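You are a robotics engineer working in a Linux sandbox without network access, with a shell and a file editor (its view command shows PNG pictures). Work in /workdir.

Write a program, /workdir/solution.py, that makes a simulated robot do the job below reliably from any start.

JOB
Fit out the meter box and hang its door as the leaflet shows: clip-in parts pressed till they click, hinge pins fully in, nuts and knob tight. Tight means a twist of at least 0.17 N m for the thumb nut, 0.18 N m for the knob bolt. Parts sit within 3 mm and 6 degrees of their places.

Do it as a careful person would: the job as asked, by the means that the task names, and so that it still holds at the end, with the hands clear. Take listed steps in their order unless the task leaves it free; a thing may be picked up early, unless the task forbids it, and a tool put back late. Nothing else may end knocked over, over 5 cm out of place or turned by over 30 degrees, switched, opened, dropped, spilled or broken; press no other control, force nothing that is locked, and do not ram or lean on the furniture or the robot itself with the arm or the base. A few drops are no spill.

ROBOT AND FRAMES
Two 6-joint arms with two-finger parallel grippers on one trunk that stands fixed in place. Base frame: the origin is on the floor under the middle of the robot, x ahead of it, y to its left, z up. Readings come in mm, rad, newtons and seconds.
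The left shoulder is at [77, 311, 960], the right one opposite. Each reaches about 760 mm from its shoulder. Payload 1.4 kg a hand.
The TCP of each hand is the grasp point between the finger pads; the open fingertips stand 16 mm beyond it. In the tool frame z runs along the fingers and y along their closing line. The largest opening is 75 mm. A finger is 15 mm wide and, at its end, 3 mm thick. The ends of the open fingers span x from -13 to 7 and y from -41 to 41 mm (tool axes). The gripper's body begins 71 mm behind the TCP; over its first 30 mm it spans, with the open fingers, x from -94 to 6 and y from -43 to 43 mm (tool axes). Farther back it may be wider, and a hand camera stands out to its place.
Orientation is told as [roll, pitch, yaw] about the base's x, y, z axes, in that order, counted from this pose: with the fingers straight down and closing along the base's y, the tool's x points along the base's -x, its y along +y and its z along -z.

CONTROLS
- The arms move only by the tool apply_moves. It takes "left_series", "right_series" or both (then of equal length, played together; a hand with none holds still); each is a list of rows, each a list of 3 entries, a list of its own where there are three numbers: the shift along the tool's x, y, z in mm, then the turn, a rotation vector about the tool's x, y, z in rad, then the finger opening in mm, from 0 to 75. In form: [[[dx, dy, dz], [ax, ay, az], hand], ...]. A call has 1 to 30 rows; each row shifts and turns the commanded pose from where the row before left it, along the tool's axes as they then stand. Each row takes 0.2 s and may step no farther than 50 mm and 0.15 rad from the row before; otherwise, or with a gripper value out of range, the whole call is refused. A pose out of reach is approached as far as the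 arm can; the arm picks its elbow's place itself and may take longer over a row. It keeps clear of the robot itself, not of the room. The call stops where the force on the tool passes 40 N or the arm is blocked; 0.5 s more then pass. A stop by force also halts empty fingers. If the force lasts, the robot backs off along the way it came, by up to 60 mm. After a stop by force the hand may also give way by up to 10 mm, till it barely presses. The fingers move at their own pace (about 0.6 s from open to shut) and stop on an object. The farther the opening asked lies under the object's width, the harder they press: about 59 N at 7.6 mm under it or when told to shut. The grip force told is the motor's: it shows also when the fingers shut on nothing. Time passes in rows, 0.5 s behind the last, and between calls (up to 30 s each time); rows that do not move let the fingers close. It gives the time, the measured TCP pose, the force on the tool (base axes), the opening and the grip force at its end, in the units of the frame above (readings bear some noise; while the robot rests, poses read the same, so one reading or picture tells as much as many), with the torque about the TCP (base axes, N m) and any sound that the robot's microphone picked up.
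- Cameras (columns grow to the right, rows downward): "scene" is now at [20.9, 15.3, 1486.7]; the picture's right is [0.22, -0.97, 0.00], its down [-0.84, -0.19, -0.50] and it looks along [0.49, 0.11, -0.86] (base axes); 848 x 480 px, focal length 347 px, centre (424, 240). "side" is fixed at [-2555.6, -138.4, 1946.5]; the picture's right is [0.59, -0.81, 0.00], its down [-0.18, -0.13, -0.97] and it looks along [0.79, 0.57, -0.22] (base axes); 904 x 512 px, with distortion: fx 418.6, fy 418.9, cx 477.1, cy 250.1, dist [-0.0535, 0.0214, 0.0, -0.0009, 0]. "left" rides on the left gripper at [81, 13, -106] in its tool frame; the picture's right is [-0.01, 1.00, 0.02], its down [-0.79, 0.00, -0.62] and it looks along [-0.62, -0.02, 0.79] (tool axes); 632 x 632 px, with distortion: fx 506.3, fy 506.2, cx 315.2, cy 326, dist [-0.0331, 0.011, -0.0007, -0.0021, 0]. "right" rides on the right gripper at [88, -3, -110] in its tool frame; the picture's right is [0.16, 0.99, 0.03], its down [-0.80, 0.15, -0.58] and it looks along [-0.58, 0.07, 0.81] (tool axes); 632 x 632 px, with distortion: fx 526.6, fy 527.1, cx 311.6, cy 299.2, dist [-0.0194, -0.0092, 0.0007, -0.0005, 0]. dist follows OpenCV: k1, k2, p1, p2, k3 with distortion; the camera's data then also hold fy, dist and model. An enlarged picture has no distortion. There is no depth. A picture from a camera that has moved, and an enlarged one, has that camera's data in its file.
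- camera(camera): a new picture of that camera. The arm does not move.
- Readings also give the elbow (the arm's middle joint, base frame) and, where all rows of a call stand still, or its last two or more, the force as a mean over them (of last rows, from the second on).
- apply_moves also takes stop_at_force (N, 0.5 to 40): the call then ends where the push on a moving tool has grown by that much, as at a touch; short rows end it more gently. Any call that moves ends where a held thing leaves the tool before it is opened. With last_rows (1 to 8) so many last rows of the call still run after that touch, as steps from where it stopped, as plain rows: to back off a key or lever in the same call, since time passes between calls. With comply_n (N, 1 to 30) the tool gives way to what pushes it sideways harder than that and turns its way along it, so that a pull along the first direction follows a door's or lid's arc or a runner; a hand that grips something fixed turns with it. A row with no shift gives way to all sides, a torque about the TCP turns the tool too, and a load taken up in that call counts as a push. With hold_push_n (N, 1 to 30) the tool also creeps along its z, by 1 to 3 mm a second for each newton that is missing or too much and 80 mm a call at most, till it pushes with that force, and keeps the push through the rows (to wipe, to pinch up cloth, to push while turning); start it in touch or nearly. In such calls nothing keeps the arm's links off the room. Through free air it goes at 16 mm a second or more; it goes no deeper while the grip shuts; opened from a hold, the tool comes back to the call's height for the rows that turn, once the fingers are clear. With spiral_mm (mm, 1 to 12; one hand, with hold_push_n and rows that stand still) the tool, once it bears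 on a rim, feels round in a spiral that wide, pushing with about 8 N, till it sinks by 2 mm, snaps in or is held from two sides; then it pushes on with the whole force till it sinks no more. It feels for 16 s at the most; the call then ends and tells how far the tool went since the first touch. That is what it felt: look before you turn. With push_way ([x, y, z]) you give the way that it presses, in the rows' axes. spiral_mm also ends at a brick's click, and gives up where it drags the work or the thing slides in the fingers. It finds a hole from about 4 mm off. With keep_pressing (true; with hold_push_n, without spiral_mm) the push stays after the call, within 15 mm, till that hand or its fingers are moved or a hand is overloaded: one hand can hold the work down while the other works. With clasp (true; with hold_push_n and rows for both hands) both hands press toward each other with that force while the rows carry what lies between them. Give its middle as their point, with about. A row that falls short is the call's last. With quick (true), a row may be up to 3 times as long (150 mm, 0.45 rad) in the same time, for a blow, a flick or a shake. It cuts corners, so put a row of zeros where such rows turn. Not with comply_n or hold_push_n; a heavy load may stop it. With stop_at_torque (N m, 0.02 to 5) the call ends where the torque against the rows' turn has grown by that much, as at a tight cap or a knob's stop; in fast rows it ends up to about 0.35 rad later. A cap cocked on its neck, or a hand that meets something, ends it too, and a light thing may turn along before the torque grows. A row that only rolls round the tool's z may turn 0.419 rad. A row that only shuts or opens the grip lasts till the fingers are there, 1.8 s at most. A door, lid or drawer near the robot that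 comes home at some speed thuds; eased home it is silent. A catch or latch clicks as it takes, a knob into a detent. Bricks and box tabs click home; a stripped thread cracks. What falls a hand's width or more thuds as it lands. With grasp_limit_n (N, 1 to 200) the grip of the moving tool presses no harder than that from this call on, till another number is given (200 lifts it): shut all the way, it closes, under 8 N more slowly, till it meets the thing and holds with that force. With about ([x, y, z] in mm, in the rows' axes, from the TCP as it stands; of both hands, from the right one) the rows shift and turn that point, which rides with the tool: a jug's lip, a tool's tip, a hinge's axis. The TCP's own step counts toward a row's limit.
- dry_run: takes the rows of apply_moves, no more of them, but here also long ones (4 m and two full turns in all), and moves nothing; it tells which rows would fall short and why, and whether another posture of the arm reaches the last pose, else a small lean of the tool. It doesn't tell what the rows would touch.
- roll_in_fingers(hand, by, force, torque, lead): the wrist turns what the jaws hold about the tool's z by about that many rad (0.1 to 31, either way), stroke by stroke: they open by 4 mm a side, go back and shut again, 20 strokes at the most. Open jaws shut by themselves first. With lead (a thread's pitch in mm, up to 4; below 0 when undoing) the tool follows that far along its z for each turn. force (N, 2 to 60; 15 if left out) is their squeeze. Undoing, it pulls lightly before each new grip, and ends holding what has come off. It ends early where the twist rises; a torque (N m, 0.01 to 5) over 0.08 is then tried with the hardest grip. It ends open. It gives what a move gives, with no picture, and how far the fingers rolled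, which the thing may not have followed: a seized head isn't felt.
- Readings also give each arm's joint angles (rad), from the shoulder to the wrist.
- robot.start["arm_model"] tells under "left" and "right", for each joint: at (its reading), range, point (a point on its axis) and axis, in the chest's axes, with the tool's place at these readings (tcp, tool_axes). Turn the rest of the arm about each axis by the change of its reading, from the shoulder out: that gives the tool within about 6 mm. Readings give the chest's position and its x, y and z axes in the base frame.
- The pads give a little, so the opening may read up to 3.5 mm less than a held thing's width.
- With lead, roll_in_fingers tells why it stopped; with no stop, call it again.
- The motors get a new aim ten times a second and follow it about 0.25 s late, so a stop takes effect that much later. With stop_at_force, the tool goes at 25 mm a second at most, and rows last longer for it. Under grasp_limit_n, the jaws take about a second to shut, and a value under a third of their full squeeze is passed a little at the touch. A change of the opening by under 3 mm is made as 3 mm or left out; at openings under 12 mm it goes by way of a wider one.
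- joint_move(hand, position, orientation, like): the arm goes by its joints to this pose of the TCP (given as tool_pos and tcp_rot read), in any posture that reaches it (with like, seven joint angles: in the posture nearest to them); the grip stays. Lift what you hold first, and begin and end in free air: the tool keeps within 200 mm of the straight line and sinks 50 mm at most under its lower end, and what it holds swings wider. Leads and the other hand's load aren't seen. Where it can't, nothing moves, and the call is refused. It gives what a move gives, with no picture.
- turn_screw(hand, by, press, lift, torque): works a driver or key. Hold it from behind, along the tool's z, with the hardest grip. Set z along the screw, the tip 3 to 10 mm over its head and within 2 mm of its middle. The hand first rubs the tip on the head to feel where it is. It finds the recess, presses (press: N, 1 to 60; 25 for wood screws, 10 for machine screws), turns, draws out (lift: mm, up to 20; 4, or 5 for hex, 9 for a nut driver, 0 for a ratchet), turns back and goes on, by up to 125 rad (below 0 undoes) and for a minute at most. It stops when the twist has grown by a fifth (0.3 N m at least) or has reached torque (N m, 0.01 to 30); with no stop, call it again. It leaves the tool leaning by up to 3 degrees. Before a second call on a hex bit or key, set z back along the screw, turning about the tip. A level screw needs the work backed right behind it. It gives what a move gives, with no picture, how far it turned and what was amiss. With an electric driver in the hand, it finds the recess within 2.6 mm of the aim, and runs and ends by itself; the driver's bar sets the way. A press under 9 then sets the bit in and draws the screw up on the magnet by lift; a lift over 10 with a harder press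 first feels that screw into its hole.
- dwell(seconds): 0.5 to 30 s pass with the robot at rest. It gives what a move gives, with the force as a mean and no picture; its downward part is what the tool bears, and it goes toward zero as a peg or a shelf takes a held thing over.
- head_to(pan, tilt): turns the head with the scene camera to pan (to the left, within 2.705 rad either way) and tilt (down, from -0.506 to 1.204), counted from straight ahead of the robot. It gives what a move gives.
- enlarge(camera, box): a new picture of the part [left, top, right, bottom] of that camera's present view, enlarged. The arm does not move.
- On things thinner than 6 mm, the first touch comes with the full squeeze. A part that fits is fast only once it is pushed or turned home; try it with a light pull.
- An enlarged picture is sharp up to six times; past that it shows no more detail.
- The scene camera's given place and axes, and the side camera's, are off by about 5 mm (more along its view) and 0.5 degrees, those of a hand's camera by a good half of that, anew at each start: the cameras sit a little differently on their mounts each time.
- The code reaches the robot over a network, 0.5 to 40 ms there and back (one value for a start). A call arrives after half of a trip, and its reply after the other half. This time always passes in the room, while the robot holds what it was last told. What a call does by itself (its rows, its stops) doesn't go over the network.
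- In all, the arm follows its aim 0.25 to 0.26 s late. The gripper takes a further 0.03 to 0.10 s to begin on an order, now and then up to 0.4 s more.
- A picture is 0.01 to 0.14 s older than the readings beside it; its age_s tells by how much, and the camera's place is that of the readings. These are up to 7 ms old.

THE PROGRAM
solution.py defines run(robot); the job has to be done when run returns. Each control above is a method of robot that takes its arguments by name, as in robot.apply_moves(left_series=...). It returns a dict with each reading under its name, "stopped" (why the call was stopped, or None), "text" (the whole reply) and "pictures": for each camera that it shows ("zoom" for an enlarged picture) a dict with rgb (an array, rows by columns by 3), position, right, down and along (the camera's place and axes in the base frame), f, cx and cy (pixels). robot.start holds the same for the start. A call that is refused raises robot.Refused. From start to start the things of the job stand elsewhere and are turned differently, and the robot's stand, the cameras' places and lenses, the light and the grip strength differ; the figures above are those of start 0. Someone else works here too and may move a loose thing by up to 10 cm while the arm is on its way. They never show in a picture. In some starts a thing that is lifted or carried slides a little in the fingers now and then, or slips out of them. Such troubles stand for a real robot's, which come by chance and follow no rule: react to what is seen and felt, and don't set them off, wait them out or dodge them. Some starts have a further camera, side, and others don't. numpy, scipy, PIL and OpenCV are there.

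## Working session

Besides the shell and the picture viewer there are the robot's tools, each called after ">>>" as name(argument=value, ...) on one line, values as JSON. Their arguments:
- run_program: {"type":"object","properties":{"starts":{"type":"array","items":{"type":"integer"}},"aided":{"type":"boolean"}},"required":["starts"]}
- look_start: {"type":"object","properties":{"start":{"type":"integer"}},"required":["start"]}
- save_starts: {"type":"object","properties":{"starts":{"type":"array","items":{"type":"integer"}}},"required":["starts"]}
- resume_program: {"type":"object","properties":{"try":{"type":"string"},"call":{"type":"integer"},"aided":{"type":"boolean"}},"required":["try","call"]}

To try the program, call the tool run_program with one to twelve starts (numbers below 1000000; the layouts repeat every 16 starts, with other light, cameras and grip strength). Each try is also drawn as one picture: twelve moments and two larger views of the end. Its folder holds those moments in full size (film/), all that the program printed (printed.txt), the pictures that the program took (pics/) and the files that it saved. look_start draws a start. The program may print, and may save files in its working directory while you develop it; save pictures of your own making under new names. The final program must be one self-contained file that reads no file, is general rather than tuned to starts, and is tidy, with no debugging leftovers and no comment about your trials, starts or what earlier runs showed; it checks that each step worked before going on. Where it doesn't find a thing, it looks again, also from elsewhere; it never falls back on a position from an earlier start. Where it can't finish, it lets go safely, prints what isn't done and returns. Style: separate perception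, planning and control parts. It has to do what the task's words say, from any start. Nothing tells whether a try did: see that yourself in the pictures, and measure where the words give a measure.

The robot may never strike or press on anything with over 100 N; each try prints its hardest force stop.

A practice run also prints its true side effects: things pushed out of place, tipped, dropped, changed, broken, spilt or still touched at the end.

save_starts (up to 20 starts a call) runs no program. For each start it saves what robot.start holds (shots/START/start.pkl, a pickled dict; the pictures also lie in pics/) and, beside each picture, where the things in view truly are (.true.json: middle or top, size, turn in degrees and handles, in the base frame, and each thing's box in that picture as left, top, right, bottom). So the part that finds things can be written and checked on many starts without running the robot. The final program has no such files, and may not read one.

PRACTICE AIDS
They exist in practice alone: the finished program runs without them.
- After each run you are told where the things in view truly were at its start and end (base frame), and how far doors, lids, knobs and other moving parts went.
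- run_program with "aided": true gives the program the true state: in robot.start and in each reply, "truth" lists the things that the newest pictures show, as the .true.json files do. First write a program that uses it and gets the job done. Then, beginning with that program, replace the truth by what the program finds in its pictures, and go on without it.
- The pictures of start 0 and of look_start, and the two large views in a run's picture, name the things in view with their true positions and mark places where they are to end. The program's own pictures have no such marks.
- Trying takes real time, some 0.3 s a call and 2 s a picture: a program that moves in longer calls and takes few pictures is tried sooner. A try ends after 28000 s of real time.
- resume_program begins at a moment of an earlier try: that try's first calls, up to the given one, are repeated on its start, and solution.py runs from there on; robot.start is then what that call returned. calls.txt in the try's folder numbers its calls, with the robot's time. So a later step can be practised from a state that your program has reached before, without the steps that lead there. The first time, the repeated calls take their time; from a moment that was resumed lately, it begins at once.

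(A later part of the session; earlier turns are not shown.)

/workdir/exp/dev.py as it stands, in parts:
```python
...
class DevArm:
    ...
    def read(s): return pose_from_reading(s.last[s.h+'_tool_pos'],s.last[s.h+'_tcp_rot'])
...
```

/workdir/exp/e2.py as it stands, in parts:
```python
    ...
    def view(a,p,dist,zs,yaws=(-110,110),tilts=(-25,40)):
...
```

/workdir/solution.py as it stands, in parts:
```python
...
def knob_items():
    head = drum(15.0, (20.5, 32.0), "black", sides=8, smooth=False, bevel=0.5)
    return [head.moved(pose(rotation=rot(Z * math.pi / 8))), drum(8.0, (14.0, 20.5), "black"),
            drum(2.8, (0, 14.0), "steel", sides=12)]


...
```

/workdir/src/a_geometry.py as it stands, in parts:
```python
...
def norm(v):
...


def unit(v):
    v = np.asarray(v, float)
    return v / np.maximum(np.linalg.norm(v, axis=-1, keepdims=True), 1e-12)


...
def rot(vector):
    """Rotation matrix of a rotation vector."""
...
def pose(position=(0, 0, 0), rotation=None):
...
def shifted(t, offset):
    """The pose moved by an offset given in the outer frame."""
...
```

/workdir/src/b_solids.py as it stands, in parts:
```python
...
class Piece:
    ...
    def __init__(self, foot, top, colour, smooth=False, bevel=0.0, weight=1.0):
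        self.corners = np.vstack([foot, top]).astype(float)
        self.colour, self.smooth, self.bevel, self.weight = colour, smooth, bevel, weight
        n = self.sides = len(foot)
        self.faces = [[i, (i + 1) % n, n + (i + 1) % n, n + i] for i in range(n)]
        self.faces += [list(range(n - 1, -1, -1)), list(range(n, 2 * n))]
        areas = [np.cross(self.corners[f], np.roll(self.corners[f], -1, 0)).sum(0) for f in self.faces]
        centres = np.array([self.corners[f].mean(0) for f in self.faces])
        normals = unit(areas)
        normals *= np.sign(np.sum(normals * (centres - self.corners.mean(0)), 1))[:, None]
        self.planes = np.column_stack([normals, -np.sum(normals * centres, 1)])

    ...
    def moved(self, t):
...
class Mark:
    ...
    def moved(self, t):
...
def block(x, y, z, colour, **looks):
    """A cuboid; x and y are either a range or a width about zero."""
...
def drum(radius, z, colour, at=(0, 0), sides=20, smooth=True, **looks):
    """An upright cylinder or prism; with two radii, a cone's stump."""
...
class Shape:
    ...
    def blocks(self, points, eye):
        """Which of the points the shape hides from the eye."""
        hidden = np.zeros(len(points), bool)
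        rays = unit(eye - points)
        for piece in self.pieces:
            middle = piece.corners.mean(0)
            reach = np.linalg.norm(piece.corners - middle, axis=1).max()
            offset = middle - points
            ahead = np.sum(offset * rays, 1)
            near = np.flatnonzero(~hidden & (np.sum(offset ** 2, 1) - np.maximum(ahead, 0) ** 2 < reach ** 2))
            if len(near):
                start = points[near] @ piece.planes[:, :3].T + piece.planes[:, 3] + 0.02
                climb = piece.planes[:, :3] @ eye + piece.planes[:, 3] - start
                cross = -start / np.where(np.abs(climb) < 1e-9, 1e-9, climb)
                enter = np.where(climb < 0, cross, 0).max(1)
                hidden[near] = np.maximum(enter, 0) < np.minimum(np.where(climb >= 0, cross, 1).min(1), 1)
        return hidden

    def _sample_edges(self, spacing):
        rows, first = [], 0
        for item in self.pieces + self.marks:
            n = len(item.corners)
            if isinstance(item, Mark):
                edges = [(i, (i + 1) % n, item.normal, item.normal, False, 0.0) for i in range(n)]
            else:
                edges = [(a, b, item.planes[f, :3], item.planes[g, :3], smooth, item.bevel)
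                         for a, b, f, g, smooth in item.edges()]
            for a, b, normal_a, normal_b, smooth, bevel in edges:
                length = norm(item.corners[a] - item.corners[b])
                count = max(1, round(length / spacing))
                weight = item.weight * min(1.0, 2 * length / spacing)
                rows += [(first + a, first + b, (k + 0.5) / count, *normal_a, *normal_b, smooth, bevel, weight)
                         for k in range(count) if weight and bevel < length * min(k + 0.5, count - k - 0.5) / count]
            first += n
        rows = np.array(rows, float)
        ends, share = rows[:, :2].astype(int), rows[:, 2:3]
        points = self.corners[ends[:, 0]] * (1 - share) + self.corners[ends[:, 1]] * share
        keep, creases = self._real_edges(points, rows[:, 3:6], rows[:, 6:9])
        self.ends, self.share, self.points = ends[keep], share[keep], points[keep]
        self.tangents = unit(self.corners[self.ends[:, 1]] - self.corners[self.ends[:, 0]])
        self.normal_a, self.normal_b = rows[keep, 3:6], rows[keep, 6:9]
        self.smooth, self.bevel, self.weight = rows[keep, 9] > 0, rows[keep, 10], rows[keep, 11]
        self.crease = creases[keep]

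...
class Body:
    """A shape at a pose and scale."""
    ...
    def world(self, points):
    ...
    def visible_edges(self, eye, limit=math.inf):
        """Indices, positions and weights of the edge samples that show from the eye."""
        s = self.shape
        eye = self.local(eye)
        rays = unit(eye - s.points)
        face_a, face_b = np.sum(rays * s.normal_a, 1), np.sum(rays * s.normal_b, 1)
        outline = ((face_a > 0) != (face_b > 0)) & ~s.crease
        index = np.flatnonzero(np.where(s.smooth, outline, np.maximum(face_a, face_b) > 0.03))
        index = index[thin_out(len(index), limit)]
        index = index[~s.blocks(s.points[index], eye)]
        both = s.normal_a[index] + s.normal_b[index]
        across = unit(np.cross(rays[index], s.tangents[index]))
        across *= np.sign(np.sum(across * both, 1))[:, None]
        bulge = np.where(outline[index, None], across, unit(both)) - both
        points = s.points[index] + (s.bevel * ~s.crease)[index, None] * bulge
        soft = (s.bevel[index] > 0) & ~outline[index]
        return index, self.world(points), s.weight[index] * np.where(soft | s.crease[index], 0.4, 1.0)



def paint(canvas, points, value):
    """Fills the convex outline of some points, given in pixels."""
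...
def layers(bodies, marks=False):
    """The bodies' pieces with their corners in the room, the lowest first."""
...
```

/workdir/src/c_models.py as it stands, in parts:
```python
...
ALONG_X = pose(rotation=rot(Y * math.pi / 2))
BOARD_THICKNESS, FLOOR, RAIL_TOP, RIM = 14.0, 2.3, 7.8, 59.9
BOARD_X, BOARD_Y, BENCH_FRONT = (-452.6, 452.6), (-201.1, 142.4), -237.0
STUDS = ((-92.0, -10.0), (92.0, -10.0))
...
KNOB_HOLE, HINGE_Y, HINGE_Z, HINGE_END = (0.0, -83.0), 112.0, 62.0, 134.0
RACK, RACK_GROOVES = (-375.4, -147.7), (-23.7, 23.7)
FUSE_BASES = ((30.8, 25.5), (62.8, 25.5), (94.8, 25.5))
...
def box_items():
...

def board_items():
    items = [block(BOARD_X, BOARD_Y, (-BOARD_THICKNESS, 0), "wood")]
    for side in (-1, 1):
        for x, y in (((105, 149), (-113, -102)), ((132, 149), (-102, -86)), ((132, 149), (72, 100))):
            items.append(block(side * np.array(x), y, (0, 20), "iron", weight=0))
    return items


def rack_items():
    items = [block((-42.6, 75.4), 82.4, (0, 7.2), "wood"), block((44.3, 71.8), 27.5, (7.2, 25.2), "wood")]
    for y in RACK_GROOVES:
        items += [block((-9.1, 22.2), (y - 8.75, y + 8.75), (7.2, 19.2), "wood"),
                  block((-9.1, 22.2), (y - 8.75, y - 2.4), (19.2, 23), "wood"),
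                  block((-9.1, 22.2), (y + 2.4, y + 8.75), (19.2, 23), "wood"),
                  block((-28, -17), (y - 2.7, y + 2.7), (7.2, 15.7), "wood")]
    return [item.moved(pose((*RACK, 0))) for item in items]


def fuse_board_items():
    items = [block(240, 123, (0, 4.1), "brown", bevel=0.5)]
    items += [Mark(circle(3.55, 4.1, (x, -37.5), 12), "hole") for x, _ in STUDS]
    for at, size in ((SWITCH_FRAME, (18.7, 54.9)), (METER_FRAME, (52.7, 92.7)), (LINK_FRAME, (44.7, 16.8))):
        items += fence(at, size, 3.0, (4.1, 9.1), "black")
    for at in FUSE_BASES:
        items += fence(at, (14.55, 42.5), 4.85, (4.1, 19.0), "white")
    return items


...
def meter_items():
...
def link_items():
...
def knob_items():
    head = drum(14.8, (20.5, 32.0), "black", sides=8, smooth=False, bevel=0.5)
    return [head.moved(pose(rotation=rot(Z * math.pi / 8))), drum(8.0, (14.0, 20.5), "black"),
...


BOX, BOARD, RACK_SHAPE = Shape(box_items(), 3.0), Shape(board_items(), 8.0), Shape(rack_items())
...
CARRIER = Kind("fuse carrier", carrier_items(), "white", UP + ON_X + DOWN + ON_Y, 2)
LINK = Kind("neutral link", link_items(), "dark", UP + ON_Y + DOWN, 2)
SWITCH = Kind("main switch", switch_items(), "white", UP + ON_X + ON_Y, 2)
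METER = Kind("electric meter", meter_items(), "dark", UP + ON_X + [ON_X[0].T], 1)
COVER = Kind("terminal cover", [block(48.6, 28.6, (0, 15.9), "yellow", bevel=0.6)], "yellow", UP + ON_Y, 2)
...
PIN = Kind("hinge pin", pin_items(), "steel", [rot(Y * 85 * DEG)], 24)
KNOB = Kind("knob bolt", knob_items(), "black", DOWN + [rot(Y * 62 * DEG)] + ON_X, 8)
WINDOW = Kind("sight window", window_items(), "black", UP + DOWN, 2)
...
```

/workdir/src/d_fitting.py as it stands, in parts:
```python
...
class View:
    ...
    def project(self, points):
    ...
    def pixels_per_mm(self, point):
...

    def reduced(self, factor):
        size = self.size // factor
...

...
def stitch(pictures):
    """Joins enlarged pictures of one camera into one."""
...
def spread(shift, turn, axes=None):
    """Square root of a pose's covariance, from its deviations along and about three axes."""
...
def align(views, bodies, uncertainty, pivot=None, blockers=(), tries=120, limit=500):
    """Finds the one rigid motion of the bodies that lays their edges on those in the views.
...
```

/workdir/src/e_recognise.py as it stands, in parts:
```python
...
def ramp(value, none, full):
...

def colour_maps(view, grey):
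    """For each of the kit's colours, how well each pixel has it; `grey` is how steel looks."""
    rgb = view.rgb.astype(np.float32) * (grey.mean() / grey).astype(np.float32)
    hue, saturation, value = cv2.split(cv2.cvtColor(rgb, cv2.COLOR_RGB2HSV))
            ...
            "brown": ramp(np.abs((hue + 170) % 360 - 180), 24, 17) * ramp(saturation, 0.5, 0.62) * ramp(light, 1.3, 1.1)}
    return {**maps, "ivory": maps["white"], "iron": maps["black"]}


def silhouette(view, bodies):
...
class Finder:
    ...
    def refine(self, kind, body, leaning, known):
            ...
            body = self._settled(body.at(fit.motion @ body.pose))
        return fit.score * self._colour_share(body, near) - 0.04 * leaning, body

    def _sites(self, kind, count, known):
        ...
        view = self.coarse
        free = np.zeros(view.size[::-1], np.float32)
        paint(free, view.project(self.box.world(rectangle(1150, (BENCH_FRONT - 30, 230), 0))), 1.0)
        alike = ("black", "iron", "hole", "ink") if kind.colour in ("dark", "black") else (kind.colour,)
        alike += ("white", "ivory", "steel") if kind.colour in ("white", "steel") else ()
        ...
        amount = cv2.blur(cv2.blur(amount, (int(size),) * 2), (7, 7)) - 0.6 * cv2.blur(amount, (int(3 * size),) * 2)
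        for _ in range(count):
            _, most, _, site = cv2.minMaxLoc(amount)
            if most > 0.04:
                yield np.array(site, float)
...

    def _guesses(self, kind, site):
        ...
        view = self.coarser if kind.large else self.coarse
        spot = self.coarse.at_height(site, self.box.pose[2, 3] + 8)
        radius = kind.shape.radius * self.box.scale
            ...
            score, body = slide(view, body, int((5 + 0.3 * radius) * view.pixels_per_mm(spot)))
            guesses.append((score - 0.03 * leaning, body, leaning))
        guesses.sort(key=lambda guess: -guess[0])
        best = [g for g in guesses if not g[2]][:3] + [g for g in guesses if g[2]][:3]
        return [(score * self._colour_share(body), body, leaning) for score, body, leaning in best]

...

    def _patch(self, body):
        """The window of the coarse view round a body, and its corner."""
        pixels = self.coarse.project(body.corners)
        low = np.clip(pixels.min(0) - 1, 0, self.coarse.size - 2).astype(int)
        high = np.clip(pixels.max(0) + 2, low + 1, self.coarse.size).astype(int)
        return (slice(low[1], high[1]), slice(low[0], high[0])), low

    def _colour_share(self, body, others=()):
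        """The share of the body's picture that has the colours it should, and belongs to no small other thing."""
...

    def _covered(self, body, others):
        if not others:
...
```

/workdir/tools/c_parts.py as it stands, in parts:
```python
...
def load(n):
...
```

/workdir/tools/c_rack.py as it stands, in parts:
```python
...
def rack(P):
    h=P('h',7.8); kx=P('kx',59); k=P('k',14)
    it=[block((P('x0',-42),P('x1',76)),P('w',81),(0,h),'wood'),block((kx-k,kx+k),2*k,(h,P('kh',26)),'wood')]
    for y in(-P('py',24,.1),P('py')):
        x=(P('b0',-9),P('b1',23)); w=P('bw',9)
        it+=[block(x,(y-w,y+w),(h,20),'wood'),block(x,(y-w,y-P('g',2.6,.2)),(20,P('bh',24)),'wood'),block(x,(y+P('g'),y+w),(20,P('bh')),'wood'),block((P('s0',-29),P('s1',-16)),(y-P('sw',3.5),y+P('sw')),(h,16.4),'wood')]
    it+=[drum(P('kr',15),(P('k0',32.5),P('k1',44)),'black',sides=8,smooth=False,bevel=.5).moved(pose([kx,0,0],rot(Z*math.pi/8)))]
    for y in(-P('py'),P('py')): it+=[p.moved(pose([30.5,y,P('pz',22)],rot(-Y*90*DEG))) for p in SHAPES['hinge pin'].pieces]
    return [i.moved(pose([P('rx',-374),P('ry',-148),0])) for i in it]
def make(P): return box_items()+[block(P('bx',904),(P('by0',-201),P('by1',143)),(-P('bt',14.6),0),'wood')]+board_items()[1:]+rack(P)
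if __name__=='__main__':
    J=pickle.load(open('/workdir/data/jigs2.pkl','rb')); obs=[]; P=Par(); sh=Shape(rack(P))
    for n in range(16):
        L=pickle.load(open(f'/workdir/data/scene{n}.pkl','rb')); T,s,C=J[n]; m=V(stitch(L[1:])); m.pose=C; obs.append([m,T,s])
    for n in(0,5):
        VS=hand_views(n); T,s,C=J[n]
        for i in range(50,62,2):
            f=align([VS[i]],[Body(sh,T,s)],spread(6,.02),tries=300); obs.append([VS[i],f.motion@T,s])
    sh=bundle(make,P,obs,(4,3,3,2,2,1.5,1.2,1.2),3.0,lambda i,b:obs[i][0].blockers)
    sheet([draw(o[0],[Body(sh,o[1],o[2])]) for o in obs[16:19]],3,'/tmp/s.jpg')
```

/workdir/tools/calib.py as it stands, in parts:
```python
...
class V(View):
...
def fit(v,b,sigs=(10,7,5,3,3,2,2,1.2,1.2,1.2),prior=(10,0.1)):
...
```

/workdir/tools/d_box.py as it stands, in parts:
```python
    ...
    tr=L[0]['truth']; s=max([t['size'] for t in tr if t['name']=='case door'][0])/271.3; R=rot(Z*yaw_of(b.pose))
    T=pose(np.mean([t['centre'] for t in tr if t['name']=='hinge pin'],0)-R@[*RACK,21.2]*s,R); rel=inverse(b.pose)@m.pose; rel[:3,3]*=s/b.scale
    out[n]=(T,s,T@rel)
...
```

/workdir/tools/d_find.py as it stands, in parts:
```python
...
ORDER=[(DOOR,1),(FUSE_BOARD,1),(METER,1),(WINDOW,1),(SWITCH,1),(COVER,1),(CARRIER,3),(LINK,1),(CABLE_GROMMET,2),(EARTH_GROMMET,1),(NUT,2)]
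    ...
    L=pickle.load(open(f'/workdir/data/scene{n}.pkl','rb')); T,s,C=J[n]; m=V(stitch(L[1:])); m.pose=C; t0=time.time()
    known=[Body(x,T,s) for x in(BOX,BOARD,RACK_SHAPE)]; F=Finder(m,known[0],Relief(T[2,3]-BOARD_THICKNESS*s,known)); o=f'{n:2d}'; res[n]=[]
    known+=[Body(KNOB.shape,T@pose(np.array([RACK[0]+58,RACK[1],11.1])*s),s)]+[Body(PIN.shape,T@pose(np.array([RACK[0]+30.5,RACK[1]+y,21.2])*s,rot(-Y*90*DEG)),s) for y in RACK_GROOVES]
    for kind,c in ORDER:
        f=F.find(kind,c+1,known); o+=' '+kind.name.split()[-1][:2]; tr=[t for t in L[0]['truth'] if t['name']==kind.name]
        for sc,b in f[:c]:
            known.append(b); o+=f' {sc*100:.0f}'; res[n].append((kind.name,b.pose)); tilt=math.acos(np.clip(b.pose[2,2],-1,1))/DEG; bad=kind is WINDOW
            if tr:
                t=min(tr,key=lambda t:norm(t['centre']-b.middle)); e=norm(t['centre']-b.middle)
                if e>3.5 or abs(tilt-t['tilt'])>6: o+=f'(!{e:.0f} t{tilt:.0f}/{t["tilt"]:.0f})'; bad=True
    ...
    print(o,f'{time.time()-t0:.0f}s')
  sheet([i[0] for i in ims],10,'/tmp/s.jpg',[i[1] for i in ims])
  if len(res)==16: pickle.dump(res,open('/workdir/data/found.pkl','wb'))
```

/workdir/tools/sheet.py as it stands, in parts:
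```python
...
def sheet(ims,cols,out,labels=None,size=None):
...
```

```bash
cd /workdir/tools && export OMP_NUM_THREADS=1 && python - <<'E'
s=open('c_rack.py').read()
s=s.replace("P('rx',-374),P('ry',-148),0]","P('rx',-380),P('ry',-140.5),P('top',-12)]").replace("P('x0',-42),P('x1',76)),P('w',81)","P('x0',-43.2),P('x1',76.6)),P('w',83.7)").replace("P('g',2.6,.2)","P('g',2.4,.001)")
a=s.index('def make'); b=s.index('if __name')
s=s[:a]+'''def make(P):
    t=P('top',-12); it=box_items()+[block(P('bx',920),(P('by0',-195),P('by1',154.5)),(t-P('bt',14.2),t),'wood')]+rack(P); ch=P('ch',8)
    for sx in(-1,1):
        it+=[block(sx*np.array([P('c0',106),P('c1',150)]),(P('cy0',-110),-102.5),(t,ch),'iron'),block(sx*np.array([132.5,P('c1')]),(-102.5,P('cy1',-80)),(t,ch),'iron'),block(sx*np.array([132.5,P('c1')]),(P('cy2',80),P('cy3',110)),(t,ch),'iron')]
    return it
'''+s[b:]
s=s.replace("        for i in range(50,62,2):\n","        T=shifted(T,[0,0,11])\n        for i in [i for i in VS if VS[i].p['tag']=='box' and not VS[i].p['zoom']]:\n            f=align([VS[i]],[Body(BOX,T,s)],spread(8,.03),tries=300)\n            if f.score>.5: obs.append([VS[i],f.motion@T,s])\n        for i in range(50,62,2):\n").replace("(4,3,3,2,2,1.5,1.2,1.2)","(5,4,3,3,2,2,1.5,1.2,1.2)").replace("obs[16:19]","obs[16:25:3]")
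open('c_rack.py','w').write(s)
E
python c_rack.py
```

```text
Traceback (most recent call last):
  File "/workdir/tools/c_rack.py", line 25, in <module>
    J=pickle.load(open('/workdir/data/jigs2.pkl','rb')); obs=[]; P=Par(); sh=Shape(rack(P))
                                                                                   ~~~~^^^
  File "/workdir/tools/c_rack.py", line 17, in rack
    for y in(-P('py'),P('py')): it+=[p.moved(pose([30.5,y,P('pz',22)],rot(-Y*90*DEG))) for p in SHAPES['hinge pin'].pieces]
                                                                                                ^^^^^^
NameError: name 'SHAPES' is not defined
```

View /tmp/s.jpg

```text
read_image /tmp/s.jpg failed: ret.returncode=1, ret.stderr=b'convert: the picture is 1900x4560 pixels; each side may be at most 4096\n'
```

```bash
cd /workdir/tools && export OMP_NUM_THREADS=1 && sed -i "s/SHAPES\['hinge pin'\]/PIN.shape/" c_rack.py && python c_rack.py
```

```text
h=7.69(0.1) kx=59.00(0.1) k=13.99(0.0) x0=-42.77(0.1) x1=76.60(0.1) w=83.43(0.1) kh=26.23(0.2) py=23.97(0.0) b0=-8.86(0.1) b1=22.83(0.1) bw=8.89(0.0) g=2.40(0.0) bh=24.08(0.1) s0=-28.05(0.2) s1=-16.70(0.3) sw=2.67(0.2) kr=15.02(0.1) k0=32.91(0.2) k1=44.23(0.1) pz=21.77(0.1) rx=-381.80(0.1) ry=-141.35(0.0) top=-11.71(0.1) bx=919.14(0.1) by0=-195.24(0.0) by1=154.40(0.1) bt=14.08(0.1) ch=4.18(0.1) c0=107.62(0.1) c1=150.90(0.0) cy0=-107.17(0.0) cy1=-81.02(0.2) cy2=81.86(0.1) cy3=116.26(0.2)
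q [0.63 0.6  0.61 0.65 0.59 0.63 0.56 0.62 0.57 0.65 0.58 0.66 0.58 0.63 0.59 0.64 0.58 0.59 0.59 0.58 0.59 0.58 0.58 0.63 0.54 0.55 0.56 0.6  0.57 0.56 0.56 0.56 0.56 0.56 0.55 0.61 0.55 0.56 0.56
 0.64 0.53 0.57 0.56 0.62 0.6  0.59 0.61 0.6  0.6  0.58 0.56 0.53 0.52 0.55 0.57 0.56 0.6  0.57 0.59 0.58 0.6  0.6  0.6  0.55 0.56 0.57 0.54 0.55 0.56 0.5  0.51 0.58 0.54 0.54 0.54 0.54 0.54 0.64
 0.5  0.59 0.6  0.54 0.62 0.57 0.57 0.54 0.53 0.54 0.52 0.51 0.54 0.54 0.57 0.58 0.5  0.53 0.56 0.58 0.57 0.52 0.53 0.54 0.54 0.55 0.5  0.5  0.56 0.54 0.56 0.56 0.56 0.53 0.57 0.51 0.54 0.56 0.57
 0.54 0.53 0.62 0.53 0.53 0.53 0.54 0.52 0.57 0.55 0.6  0.55 0.55 0.52 0.54 0.55 0.58 0.5  0.49 0.51 0.5  0.49 0.54 0.59 0.57 0.55 0.51 0.53 0.5  0.49 0.57 0.55 0.56 0.57 0.57 0.52 0.56 0.56 0.51
 0.57 0.59 0.57 0.56 0.53 0.58 0.58 0.59 0.59 0.58 0.55 0.54 0.56 0.55 0.56 0.55 0.58 0.52 0.49 0.53 0.53 0.54 0.54 0.53 0.59 0.58 0.59 0.59 0.54 0.49 0.57 0.57 0.57 0.54 0.47 0.53 0.55 0.51 0.49]
```

View /tmp/s.jpg

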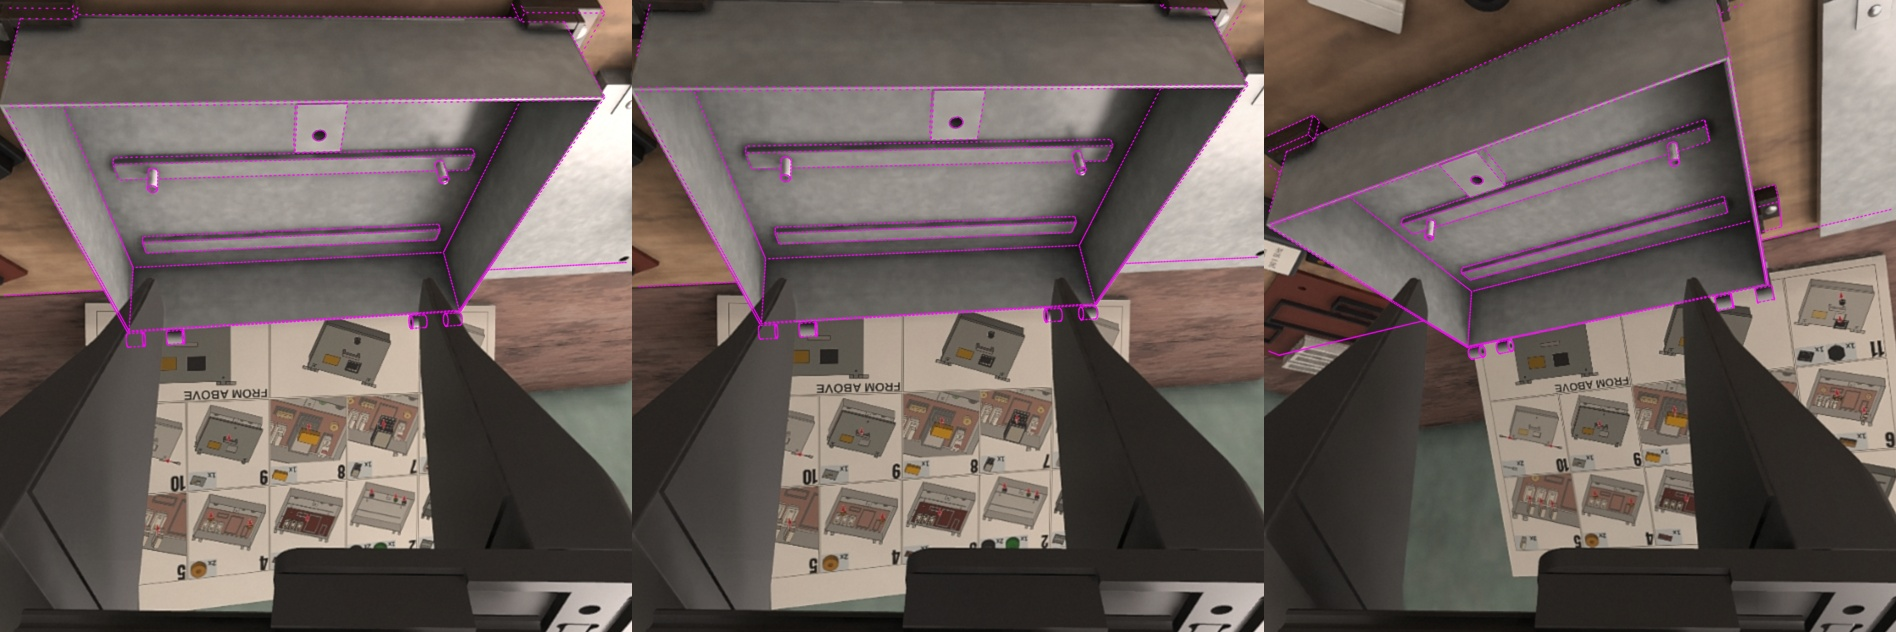

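```bash
cd /workdir && export OMP_NUM_THREADS=1 && python - <<'E'
s=open('src/c_models.py').read()
a=s.index('def board_items'); b=s.index('def fuse_board_items')
s=s[:a]+'''def board_items():
    items = [block(BOARD_X, BOARD_Y, (BENCH_TOP, BOARD_TOP), "wood")]
    for side in (-1, 1):
        for x, y in (((107, 151), (-108, -102)), ((132, 151), (-102, -81)), ((132, 151), (82, 110))):
            items.append(block(side * np.array(x), y, (BOARD_TOP, 7), "iron", weight=0))
    return items


def rack_items():
    items = [block((-42.8, 76.6), 83.5, (0, 7.7), "wood"), block((45, 73), 28, (7.7, 26.2), "wood")]
    for y in (-24, 24):
        items += [block((-9, 23), (y - 9, y + 9), (7.7, 19.8), "wood"),
                  block((-9, 23), (y - 9, y - 2.4), (19.8, 24), "wood"),
                  block((-9, 23), (y + 2.4, y + 9), (19.8, 24), "wood"),
                  block((-28, -16.7), (y - 2.7, y + 2.7), (7.7, 16.3), "wood")]
    return [item.moved(pose(RACK)) for item in items]


'''+s[b:]
s=s.replace('RACK, RACK_GROOVES = (-375.4, -147.7), (-23.7, 23.7)','''RACK = np.array([-381.8, -141.35, BOARD_TOP])
PINS_IN_RACK = [pose(RACK + (30.5, y, 21.8), rot(-Y * math.pi / 2)) for y in (-24, 24)]
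KNOB_IN_RACK = pose(RACK + (59.0, 0.0, 12.2))''').replace('BOARD_THICKNESS, FLOOR, RAIL_TOP, RIM = 14.0, 2.3','BENCH_TOP, BOARD_TOP, FLOOR, RAIL_TOP, RIM = -25.8, -11.7, 2.3').replace('(-452.6, 452.6), (-201.1, 142.4), -237.0','(-459.6, 459.6), (-195.2, 154.4), -231.0')
s=s.replace('drum(14.8, (20.5, 32.0)','drum(15.0, (20.5, 32.0)')
open('src/c_models.py','w').write(s)
s=open('tools/d_find.py').read()
s=s.replace("T[2,3]-BOARD_THICKNESS*s","T[2,3]+BENCH_TOP*s")
a=s.index("    known+=[Body(KNOB"); b=s.index("    for kind,c in ORDER")
s=s[:a]+"    known+=[Body(k.shape,T@pose(p[:3,3]*s,p[:3,:3]),s) for k,p in zip((KNOB,PIN,PIN),[KNOB_IN_RACK]+PINS_IN_RACK)]\n"+s[b:]
s=s.replace("  sheet([i[0] for i in ims],10,'/tmp/s.jpg',[i[1] for i in ims])","  ims=ims[:50]; sheet([i[0] for i in ims],10,'/tmp/s.jpg',[i[1] for i in ims])").replace("bad=kind is WINDOW","bad=False").replace("; b_=","")
s=s.replace("t=min(tr,key=lambda t:norm(t['centre']-b.middle)); e=norm(t['centre']-b.middle)","t=min(tr,key=lambda t:norm(t['centre']-b.middle)); e=norm(t['centre']-b.middle)-0.008*norm(b.middle-known[2].middle)")
open('tools/d_find.py','w').write(s)
s=open('src/e_recognise.py').read()
s=s.replace("self.box.pose[2, 3] + 8)","self.box.pose[2, 3] - 4)").replace("(BENCH_FRONT - 30, 230), 0)","(BENCH_FRONT - 10, 200), BOARD_TOP)")
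open('src/e_recognise.py','w').write(s)
E
cd tools; sed -i 's/R@\[\*RACK,21.2\]\*s/R@(RACK+[0,0,21.8])*s/; s/x,y,755/x,y,766/' d_box.py; python d_box.py >/dev/null; python -m cProfile -s tottime d_find.py 0 | head -22 | cut -c1-150; python d_find.py 1 2 3 6 7 14
```

```text
 0 do 61|11 bo 50|- me 63|8 wi 67|7 sw 76|36 co 77|12 ca 66 63 59|41 li 64|24 gr 72 67|25 gr 73|- nu 66 39(!239 t66/0)|33 24s
         16583387 function calls (16567639 primitive calls) in 24.639 seconds

   Ordered by: internal time

   ncalls  tottime  percall  cumtime  percall filename:lineno(function)
    24385    4.248    0.000    9.457    0.000 b_solids.py:100(blocks)
  1112153    3.729    0.000    3.729    0.000 {method 'reduce' of 'numpy.ufunc' objects}
    17832    1.483    0.000   14.261    0.001 d_fitting.py:231(slide)
    19297    1.316    0.000   11.594    0.001 b_solids.py:198(visible_edges)
   231257    0.710    0.000    1.540    0.000 _linalg.py:2623(norm)
    67250    0.630    0.000    0.662    0.000 d_fitting.py:30(project)
    39649    0.558    0.000    1.735    0.000 numeric.py:1556(cross)
     3211    0.546    0.000    0.594    0.000 d_fitting.py:167(_attraction)
   256783    0.436    0.000    0.690    0.000 numeric.py:1420(normalize_axis_tuple)
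   101938    0.428    0.000    1.401    0.000 a_geometry.py:21(unit)
     1464    0.414    0.000    1.421    0.001 d_fitting.py:180(_descend)
      488    0.401    0.001    0.682    0.001 e_recognise.py:116(_settled)
   126749    0.335    0.000    0.771    0.000 _methods.py:117(_mean)
   313826    0.318    0.000    2.048    0.000 fromnumeric.py:69(_wrapreduction)
    17832    0.313    0.000    0.436    0.000 numeric.py:1002(tensordot)
   118947    0.287    0.000    1.058    0.000 numeric.py:1482(moveaxis)
 1 do 59|14 bo 45|- me 59|8 wi 77|29 sw 69|40 co 72|- ca 63 57 47(!16 t180/90)|42 li 27(!219 t130/0)|24 gr 69 23(!169 t120/0)|22 gr 71|- nu 76 37(!242 t62/0)|35 18s
 2 do 64|9 bo 54|3 me 64|19 wi 82|57 sw 65|42 co 44|13 ca 71 57 56|47 li 21(!468 t143/0)|17 gr 44 40(!359 t132/43)|20 gr 72|- nu 76 63|43 20s
 3 do 58|10 bo 31|- me 59|10 wi 73|28 sw 65|49 co 88|- ca 69(!11 t90/90) 53(!389 t100/90) 49(!16 t180/90)|48 li 14(!313 t149/0)|11 gr 70 45|34 gr 68|- nu 31(!80 t61/0) 23(!63 t90/0)|12 18s
 6 do 59|9 bo 70|5 me 58|- wi 60|47 sw 64|56 co 74|24 ca 70 59 51|19 li 11(!324 t90/0)|10 gr 71 68|35 gr 70|- nu 31(!95 t58/0) 25(!145 t120/0)|17 19s
 7 do 57|11 bo 74|- me 64|12 wi 61|8 sw 63|34 co 83|- ca 54 54(!10 t161/90) 50(!5 t90/61)|33 li 18(!202 t155/0)|15 gr 74 17(!95 t118/0)|15 gr 73|- nu 37(!164 t65/0) 35(!162 t63/0)|33 19s
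14 do 61|10 bo 36|- me 61|9 wi 81|32 sw 62|25 co 78|- ca 68 61 57(!536 t47/90)|55 li 53|24 gr 72 70|30 gr 72|- nu 24(!66 t120/0) 15(!85 t90/0)|14 18s
```

View /tmp/s.jpg

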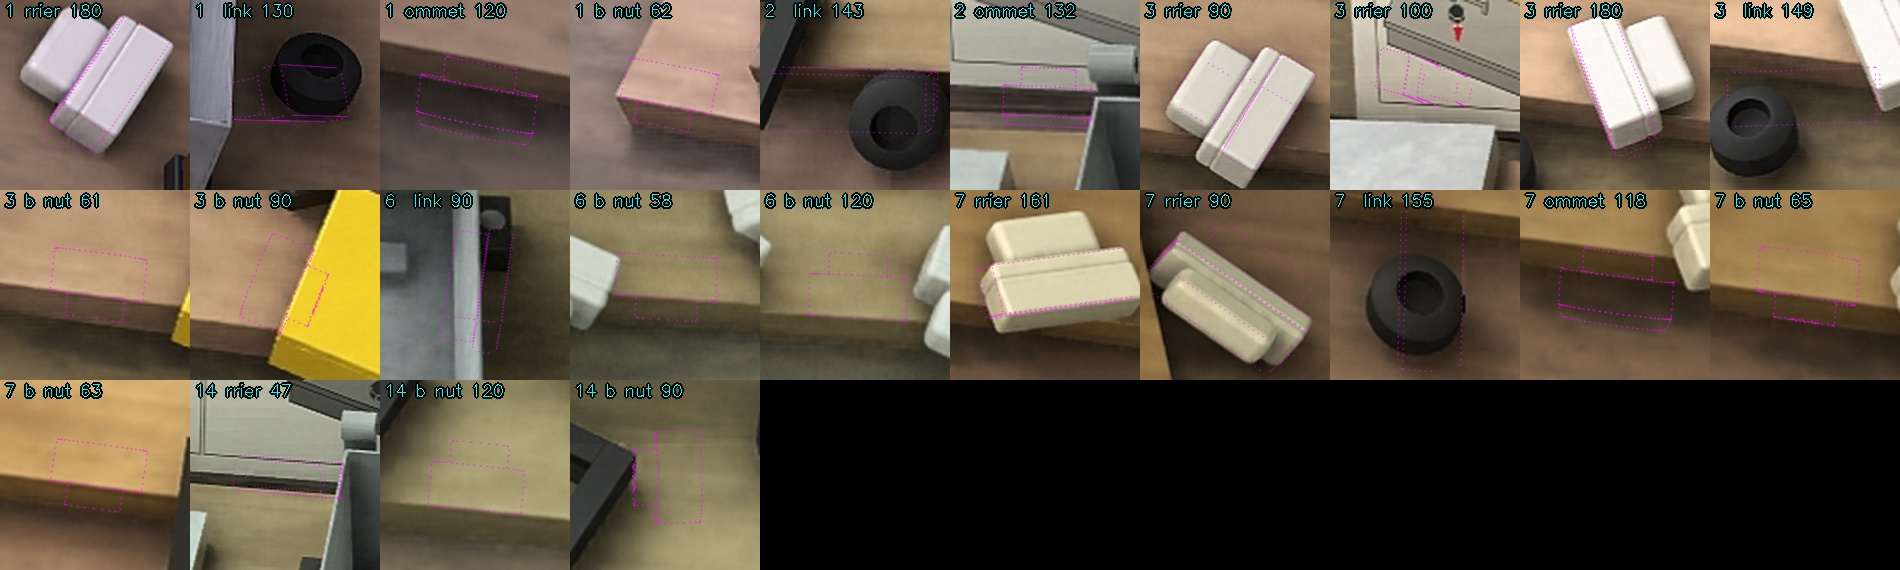

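```bash
cd /workdir/tools && export OMP_NUM_THREADS=1 && cat > p.py <<'E'
from calib import *
J=pickle.load(open('/workdir/data/jigs2.pkl','rb')); ims=[]
for n in range(16):
    L=pickle.load(open(f'/workdir/data/scene{n}.pkl','rb')); T,s,C=J[n]; m=V(stitch(L[1:])); m.pose=C; box=Body(BOX,T,s); c=m.reduced(2)
    grey=np.median(c.rgb[silhouette(c,[box])>0],axis=0); lg=np.log((c.rgb+8.)/(grey+8))
    def st(p,r=6):
        u=c.project(p).astype(int); a=np.median(lg[u[1]-r:u[1]+r,u[0]-r:u[0]+r].reshape(-1,3)@np.array([[1,-1,0],[0,1,-1],[0,1,0]]).T,0); return '%3.0f%3.0f%4.0f'%tuple(a*10)
    print(f'{n:2d}',int(grey[1]),'wood',st(box.world([0,-130,-12]),25),'bench',st(box.world([-520,0,-26]),25),*[t['name'].split()[-1][:3]+st(t['centre']) for t in L[0]['truth'] if t['name'] in('thumb nut','neutral link','terminal cover','fuse board','main switch','earth grommet')],'blk',st([t['centre'] for t in L[0]['truth'] if t['name']=='cable grommet'][0]))
E
python p.py
```

```text
 0 97 wood   2  2  -2 bench   2  0   3 boa  4  1  -7 gro -8  7   2 nut  2 12  -3 nut  2 11  -1 lin  2  8  -7 swi  0  0   7 cov  3 12   5 blk  -0 -0  -6
 1 87 wood   2  2  -0 bench   1  1   4 boa  4  1  -8 gro -5  4   2 nut  0  3  10 nut  2  8  -1 lin  2  6  -3 swi  0  0   5 cov  2 11   4 blk   0 -0 -10
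 2 96 wood   2  2  -1 bench   2  0   6 boa  4  1  -8 gro -6  4   2 nut  3  9  -2 nut  3  9  -3 lin  2  6  -1 swi -0  0   7 cov  2  9   5 blk  -0 -0 -11
 3 102 wood   2  2   1 bench   1  2   3 boa  5  1  -7 gro -8  7   1 nut  3 10  -3 nut  3  9  -1 lin  3  7  -4 swi  0 -0   5 cov  1 14   7 blk  -0 -0  -6
 4 95 wood   2  3  -2 bench   2  1   5 boa  4  2  -8 gro -6  5   1 nut  3 10  -2 nut  3 10   4 lin  3 10  -4 swi  0  0   6 cov  1 10   5 blk   0 -0 -12
 5 94 wood   2  3   1 bench   1  2   4 boa  4  4  -7 gro -8  6   2 nut  1  5   9 nut  3  8  -2 lin  3 10  -2 swi  0  0   5 cov  2 18   5 blk  -0 -0  -9
 6 98 wood   1  3  -1 bench   1  1   5 boa  3  2  -8 gro -6  4   1 nut  2  9  -0 nut  1  8  -2 lin  2 11  -1 swi  0  0   6 cov  2 11   5 blk   0 -0  -8
 7 99 wood   2  3  -1 bench   2  1   4 boa  5  3  -8 gro -9  7   2 nut  3  9  -3 nut  3  8   4 lin  3 10  -4 swi  0 -0   4 cov  2 13   2 blk   0 -1 -10
 8 104 wood   2  2  -1 bench  -0 -0   7 boa  6  2  -8 gro -9  6   3 nut  3  9  -3 nut  2  8   4 lin  2  7  -2 swi  0  0   7 cov  3  9   5 blk   0 -0  -9
 9 105 wood   1  3  -1 bench   2  1   3 boa  3  4  -8 gro -8  7   1 nut  1  2   8 nut  3 12  -2 lin  3  8  -3 swi  0  0   7 cov  1 15   4 blk   0 -0  -8
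10 108 wood   1  3  -2 bench   2  1   2 boa  4  4  -9 gro -7  4   0 nut  2 11  -2 nut  2 11  -3 lin  2 10  -3 swi  0  1   3 cov  2 27   5 blk   0 -0  -7
11 108 wood   2  4  -0 bench   2  1   3 boa  5  5  -9 gro -7  6   1 nut  0  2   8 nut  3 16  -3 lin  2 10  -4 swi  0  0   5 cov  2 11   3 blk   0 -0  -8
12 102 wood   1  2  -3 bench   2  0   4 boa  4  3 -10 gro -6  5   1 nut  3  6   0 nut  2  6   6 lin  2  7  -3 swi  0  0   5 cov  2 13   5 blk  -0 -0  -9
13 101 wood   2  2  -1 bench   1  2   3 boa  5  2 -10 gro -7  4   1 nut  3 11   0 nut  2 12  -1 lin  3  7  -4 swi  0 -0   7 cov  2 22   5 blk   0 -1  -9
14 110 wood   1  2  -3 bench   1  1   5 boa  3  2  -8 gro -6  6   1 nut  3  6  -3 nut  3  6  -1 lin  2  8  -2 swi  0  0   6 cov  2 16   5 blk   0 -0  -7
15 105 wood   2  2  -1 bench   2  1   1 boa  4  2  -7 gro -7  6   1 nut  3  8  -2 nut  3  8  -2 lin  3 11  -3 swi  0  0   5 cov  2 11   4 blk   0 -0  -8
```

```bash
cd /workdir && export OMP_NUM_THREADS=1 && python - <<'E'
s=open('src/b_solids.py').read()
a=s.index('        hidden = np.zeros(len(points), bool)'); b=s.index('    def _sample_edges')
s=s[:a]+'''        hidden = np.zeros(len(points), bool)
        offset = self.middle - points
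        ahead = np.maximum(np.sum(offset * unit(eye - points), 1), 0)
        near = np.flatnonzero(np.sum(offset ** 2, 1) - ahead ** 2 < self.radius ** 2 + 1)
        if len(near):
            start = (self.planes[:, :3] @ points[near].T + (self.planes[:, 3:] + 0.02)).astype(np.float32)
            climb = (self.planes[:, :3] @ eye + self.planes[:, 3]).astype(np.float32)[:, None] - start
            cross = -start / np.where(np.abs(climb) < 1e-6, np.float32(1e-6), climb)
            enter, leave = cross * (climb < 0), np.where(climb < 0, np.float32(1), cross)
            for piece, first in zip(self.pieces, self.first_plane):
                own = slice(first, first + len(piece.planes))
                hidden[near] |= np.maximum(enter[own].max(0), 0) < np.minimum(leave[own].min(0), 1)
        return hidden

'''+s[b:]
s=s.replace("across = unit(np.cross(rays[index], s.tangents[index]))","across = unit(cross(rays[index], s.tangents[index]))").replace("cross = -start / np.where","meet = -start / np.where").replace("cross * (climb < 0), np.where(climb < 0, np.float32(1), cross)","meet * (climb < 0), np.where(climb < 0, np.float32(1), meet)").replace("np.cross(","cross(")
open('src/b_solids.py','w').write(s)
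s=open('src/a_geometry.py').read()
s=s.replace("np.cross(","cross(").replace('''    return v / np.maximum(np.linalg.norm(v, axis=-1, keepdims=True), 1e-12)
''','''    return v / np.sqrt((v * v).sum(-1, keepdims=True) + 1e-24)


def cross(a, b):
    a, b = np.asarray(a, float), np.asarray(b, float)
    return a[..., [1, 2, 0]] * b[..., [2, 0, 1]] - a[..., [2, 0, 1]] * b[..., [1, 2, 0]]
''')
open('src/a_geometry.py','w').write(s)
s=open('src/d_fitting.py').read()
s=s.replace("np.cross(","cross(")
s=s.replace('''    def reduced(''','''    def area(self, body):
        return cv2.contourArea(cv2.convexHull(self.project(body.corners).astype(np.float32)))

    def reduced(''')
open('src/d_fitting.py','w').write(s)
s=open('src/c_models.py').read()
s=s.replace('link_items(), "dark"','link_items(), "brass"').replace('meter_items(), "dark"','meter_items(), "black"')
open('src/c_models.py','w').write(s)
s=open('src/e_recognise.py').read()
s=s.replace("np.cross(","cross(")
a=s.index('    rgb = view.rgb.astype'); b=s.index('    return {**maps')
s=s[:a]+'''    red, green, blue = cv2.split(np.log((view.rgb + np.float32(8)) / (grey + 8).astype(np.float32)))
    redness, yellowness, light = red - green, green - blue, green - surroundings(green)
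    tint, golden = np.hypot(redness, yellowness), yellowness - np.maximum(surroundings(yellowness), 0.25)
    glint = ramp(light, 0.2, 0.4) * ramp(green, 0.4, 0.6) * ramp(yellowness, 0.1, 0.2)
    maps = {"black": ramp(light, -0.25, -0.55) * ramp(tint, 0.28, 0.14),
            "white": ramp(tint, 0.2, 0.11) * ramp(green, -0.5, 0.2),
            "steel": ramp(tint, 0.2, 0.11) * ramp(green, -1.0, -0.3),
            "green": ramp(redness, -0.15, -0.35),
            "yellow": ramp(golden, 0.25, 0.5) * ramp(green, -0.6, 0.0),
            "brass": np.maximum(ramp(golden, 0.1, 0.3) * ramp(redness, -0.15, 0.0), glint),
            "brown": ramp(redness, 0.15, 0.28) * ramp(green, -0.25, -0.5)}
'''+s[b:]
s=s.replace('def colour_maps','''def surroundings(values):
    """The median over a wide area round each pixel, for values between -3 and 3."""
    levels = np.clip(128 + 40 * values[::4, ::4], 0, 255).astype(np.uint8)
    return (cv2.resize(cv2.medianBlur(levels, 31), values.shape[::-1]).astype(np.float32) - 128) / 40


def colour_maps''')
s=s.replace('if kind.colour in ("dark", "black")','if kind.colour == "black"').replace("(BENCH_FRONT - 10, 200)","(BENCH_FRONT - 10, BOARD_Y[1] + 60 * kind.large)")
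s=s.replace('''        for _ in range(count):
            _, most, _, site = cv2.minMaxLoc(amount)
            if most > 0.04:''','''        enough = max(0.04, 0.2 * amount.max())
        for _ in range(count):
            _, most, _, site = cv2.minMaxLoc(amount)
            if most > enough:''')
s=s.replace("guesses.append((score - 0.03 * leaning, body, leaning))","guesses.append((score * self._size_credit(body) - 0.03 * leaning, body, leaning))")
s=s.replace("return fit.score * self._colour_share(body, near) - 0.04","return fit.score * self._size_credit(body) * self._colour_share(kind, body, near) - 0.04").replace("score * self._colour_share(body), body","score * self._colour_share(kind, body), body")
s=s.replace('''    def _patch(''','''    def _size_credit(self, body):
        """Favours a guess that accounts for more of the picture."""
        _, width, length = np.sort(body.shape.high - body.shape.low) * body.scale * self.view.pixels_per_mm(body.middle)
        return min(self.view.area(body) / (width * length), 1.0) ** 0.3

    def _patch(''').replace("pixels.min(0) - 1,","pixels.min(0) - 6,").replace("pixels.max(0) + 2,","pixels.max(0) + 7,")
a=s.index('    def _colour_share'); b=s.index('    def _covered')
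s=s[:a]+'''    def _colour_share(self, kind, body, others=()):
        """How well the colours bear a guess out: right ones inside, others round it, no second part in its place."""
        window, corner = self._patch(body)
        names = ["outside", "any", *self.colours]
        labels = np.zeros(self.coarse.rgb[window].shape[:2], np.uint8)
        for item, corners in layers([body], True):
            if isinstance(item, Piece) or body.pose[:3, :3] @ item.normal @ (self.view.eye - corners[0]) > 0:
                paint(labels, self.coarse.project(corners) - corner, names.index(item.colour) if item.colour in names else 1)
        right = sum(self.colours[names[k]][window][labels == k].sum() for k in np.unique(labels) if k > 1)
        ring = (cv2.dilate(labels, None, iterations=4) > 0) & (cv2.dilate(labels, None) == 0)
        spill = self.colours[kind.colour][window][ring].sum() / max(ring.sum(), 1)
        taken = self._covered(body, [other for other in others if other.radius <= 70])
        return float(ramp(right / max((labels > 1).sum(), 1), 0, 0.65) * (1 - 0.7 * spill) * ramp(taken, 0.7, 0.25))

'''+s[b:]
open('src/e_recognise.py','w').write(s)
E
cd tools; python d_find.py
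```

```text
 0 do 58|4 bo 62|-1 me 63|10 wi 66|6 sw 76|29 co 77|12 ca 66 63 59|6 li 64|3 gr 70 64|17 gr 73|- nu 72 65|- 11s
 1 do 50|7 bo 69|4 me 57|10 wi 72|6 sw 61|26 co 73|- ca 67 63 57|- li 60|9 gr 65 54|21 gr 69|- nu 76 66|7 11s
 2 do 58|5 bo 68|4 me 63|14 wi 73|7 sw 53|26 co 80|9 ca 60 57 53|- li 62|6 gr 43 37|- gr 70|- nu 75 63|- 12s
 3 do 54|3 bo 63|- me 57|- wi 72|10 sw 60|39 co 88|- ca 74 61 58|2 li 55|4 gr 67 61|14 gr 67|1 nu 71 64|12 12s
 4 do 53|3 bo 64|- me 61|19 wi 80|8 sw 69|33 co 74|8 ca 64 63 56|- li 60|4 gr 45 40|9 gr 69|- nu 75 71|- 11s
 5 do 62|7 bo 70|1 me 55|15 wi 62|- sw 63|33 co 74|- ca 68 59 52|- li 18(!741 t69/0)|17 gr 70 68|1 gr 55|- nu 71 66|21 11s
 6 do 51|22 bo 64|- me 55|- wi 55|8 sw 64|35 co 74|13 ca 69 58 47|10 li 55|9 gr 66 58|- gr 68|- nu 58 38|- 12s
 7 do 51|6 bo 70|- me 64|8 wi 52|14 sw 63|22 co 83|- ca 64 55 50(!5 t90/61)|- li 59|5 gr 71 62|14 gr 71|- nu 77 67|- 11s
 8 do 55|17 bo 68|- me 65|16 wi 65|10 sw 68|26 co 71|7 ca 64 55(!7 t180/0) 52|- li 47|1 gr 70 70|12 gr 57|- nu 68 60|- 11s
 9 do 51|5 bo 70|- me 53|4 wi 70|9 sw 69|36 co 73|- ca 69 69 59|- li 56|12 gr 72 70|17 gr 67|- nu 68 55|20 11s
10 do 55|3 bo 63|2 me 61|11 wi 80|9 sw 62|27 co 80|- ca 59 53 52|15 li 55|2 gr 67 65|- gr 62|- nu 57 37|- 10s
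11 do 51|9 bo 67|- me 64|5 wi 78|9 sw 69|33 co 65|- ca 71 63 57|- li 61|11 gr 60 33|- gr 71|- nu 73 70|11 11s
12 do 41|3 bo 63|- me 58|13 wi 68|- sw 71|27 co 82|- ca 56 55 54|13 li 60|8 gr 68 64|13 gr 65|- nu 68 60|- 11s
13 do 52|4 bo 67|- me 58|9 wi 69|7 sw 59|22 co 78|6 ca 65 60 59|16 li 58|8 gr 68 66|- gr 69|- nu 81 67|- 12s
14 do 49|4 bo 66|- me 55|-3 wi 78|- sw 55|22 co 78|- ca 61 56 55|10 li 56|10 gr 69 66|16 gr 70|- nu 75 65|- 11s
15 do 56|5 bo 59|- me 65|9 wi 71|- sw 64|22 co 76|3 ca 67 67 61|- li 65|17 gr 69 68|11 gr 66|- nu 75 70|26 11s
```

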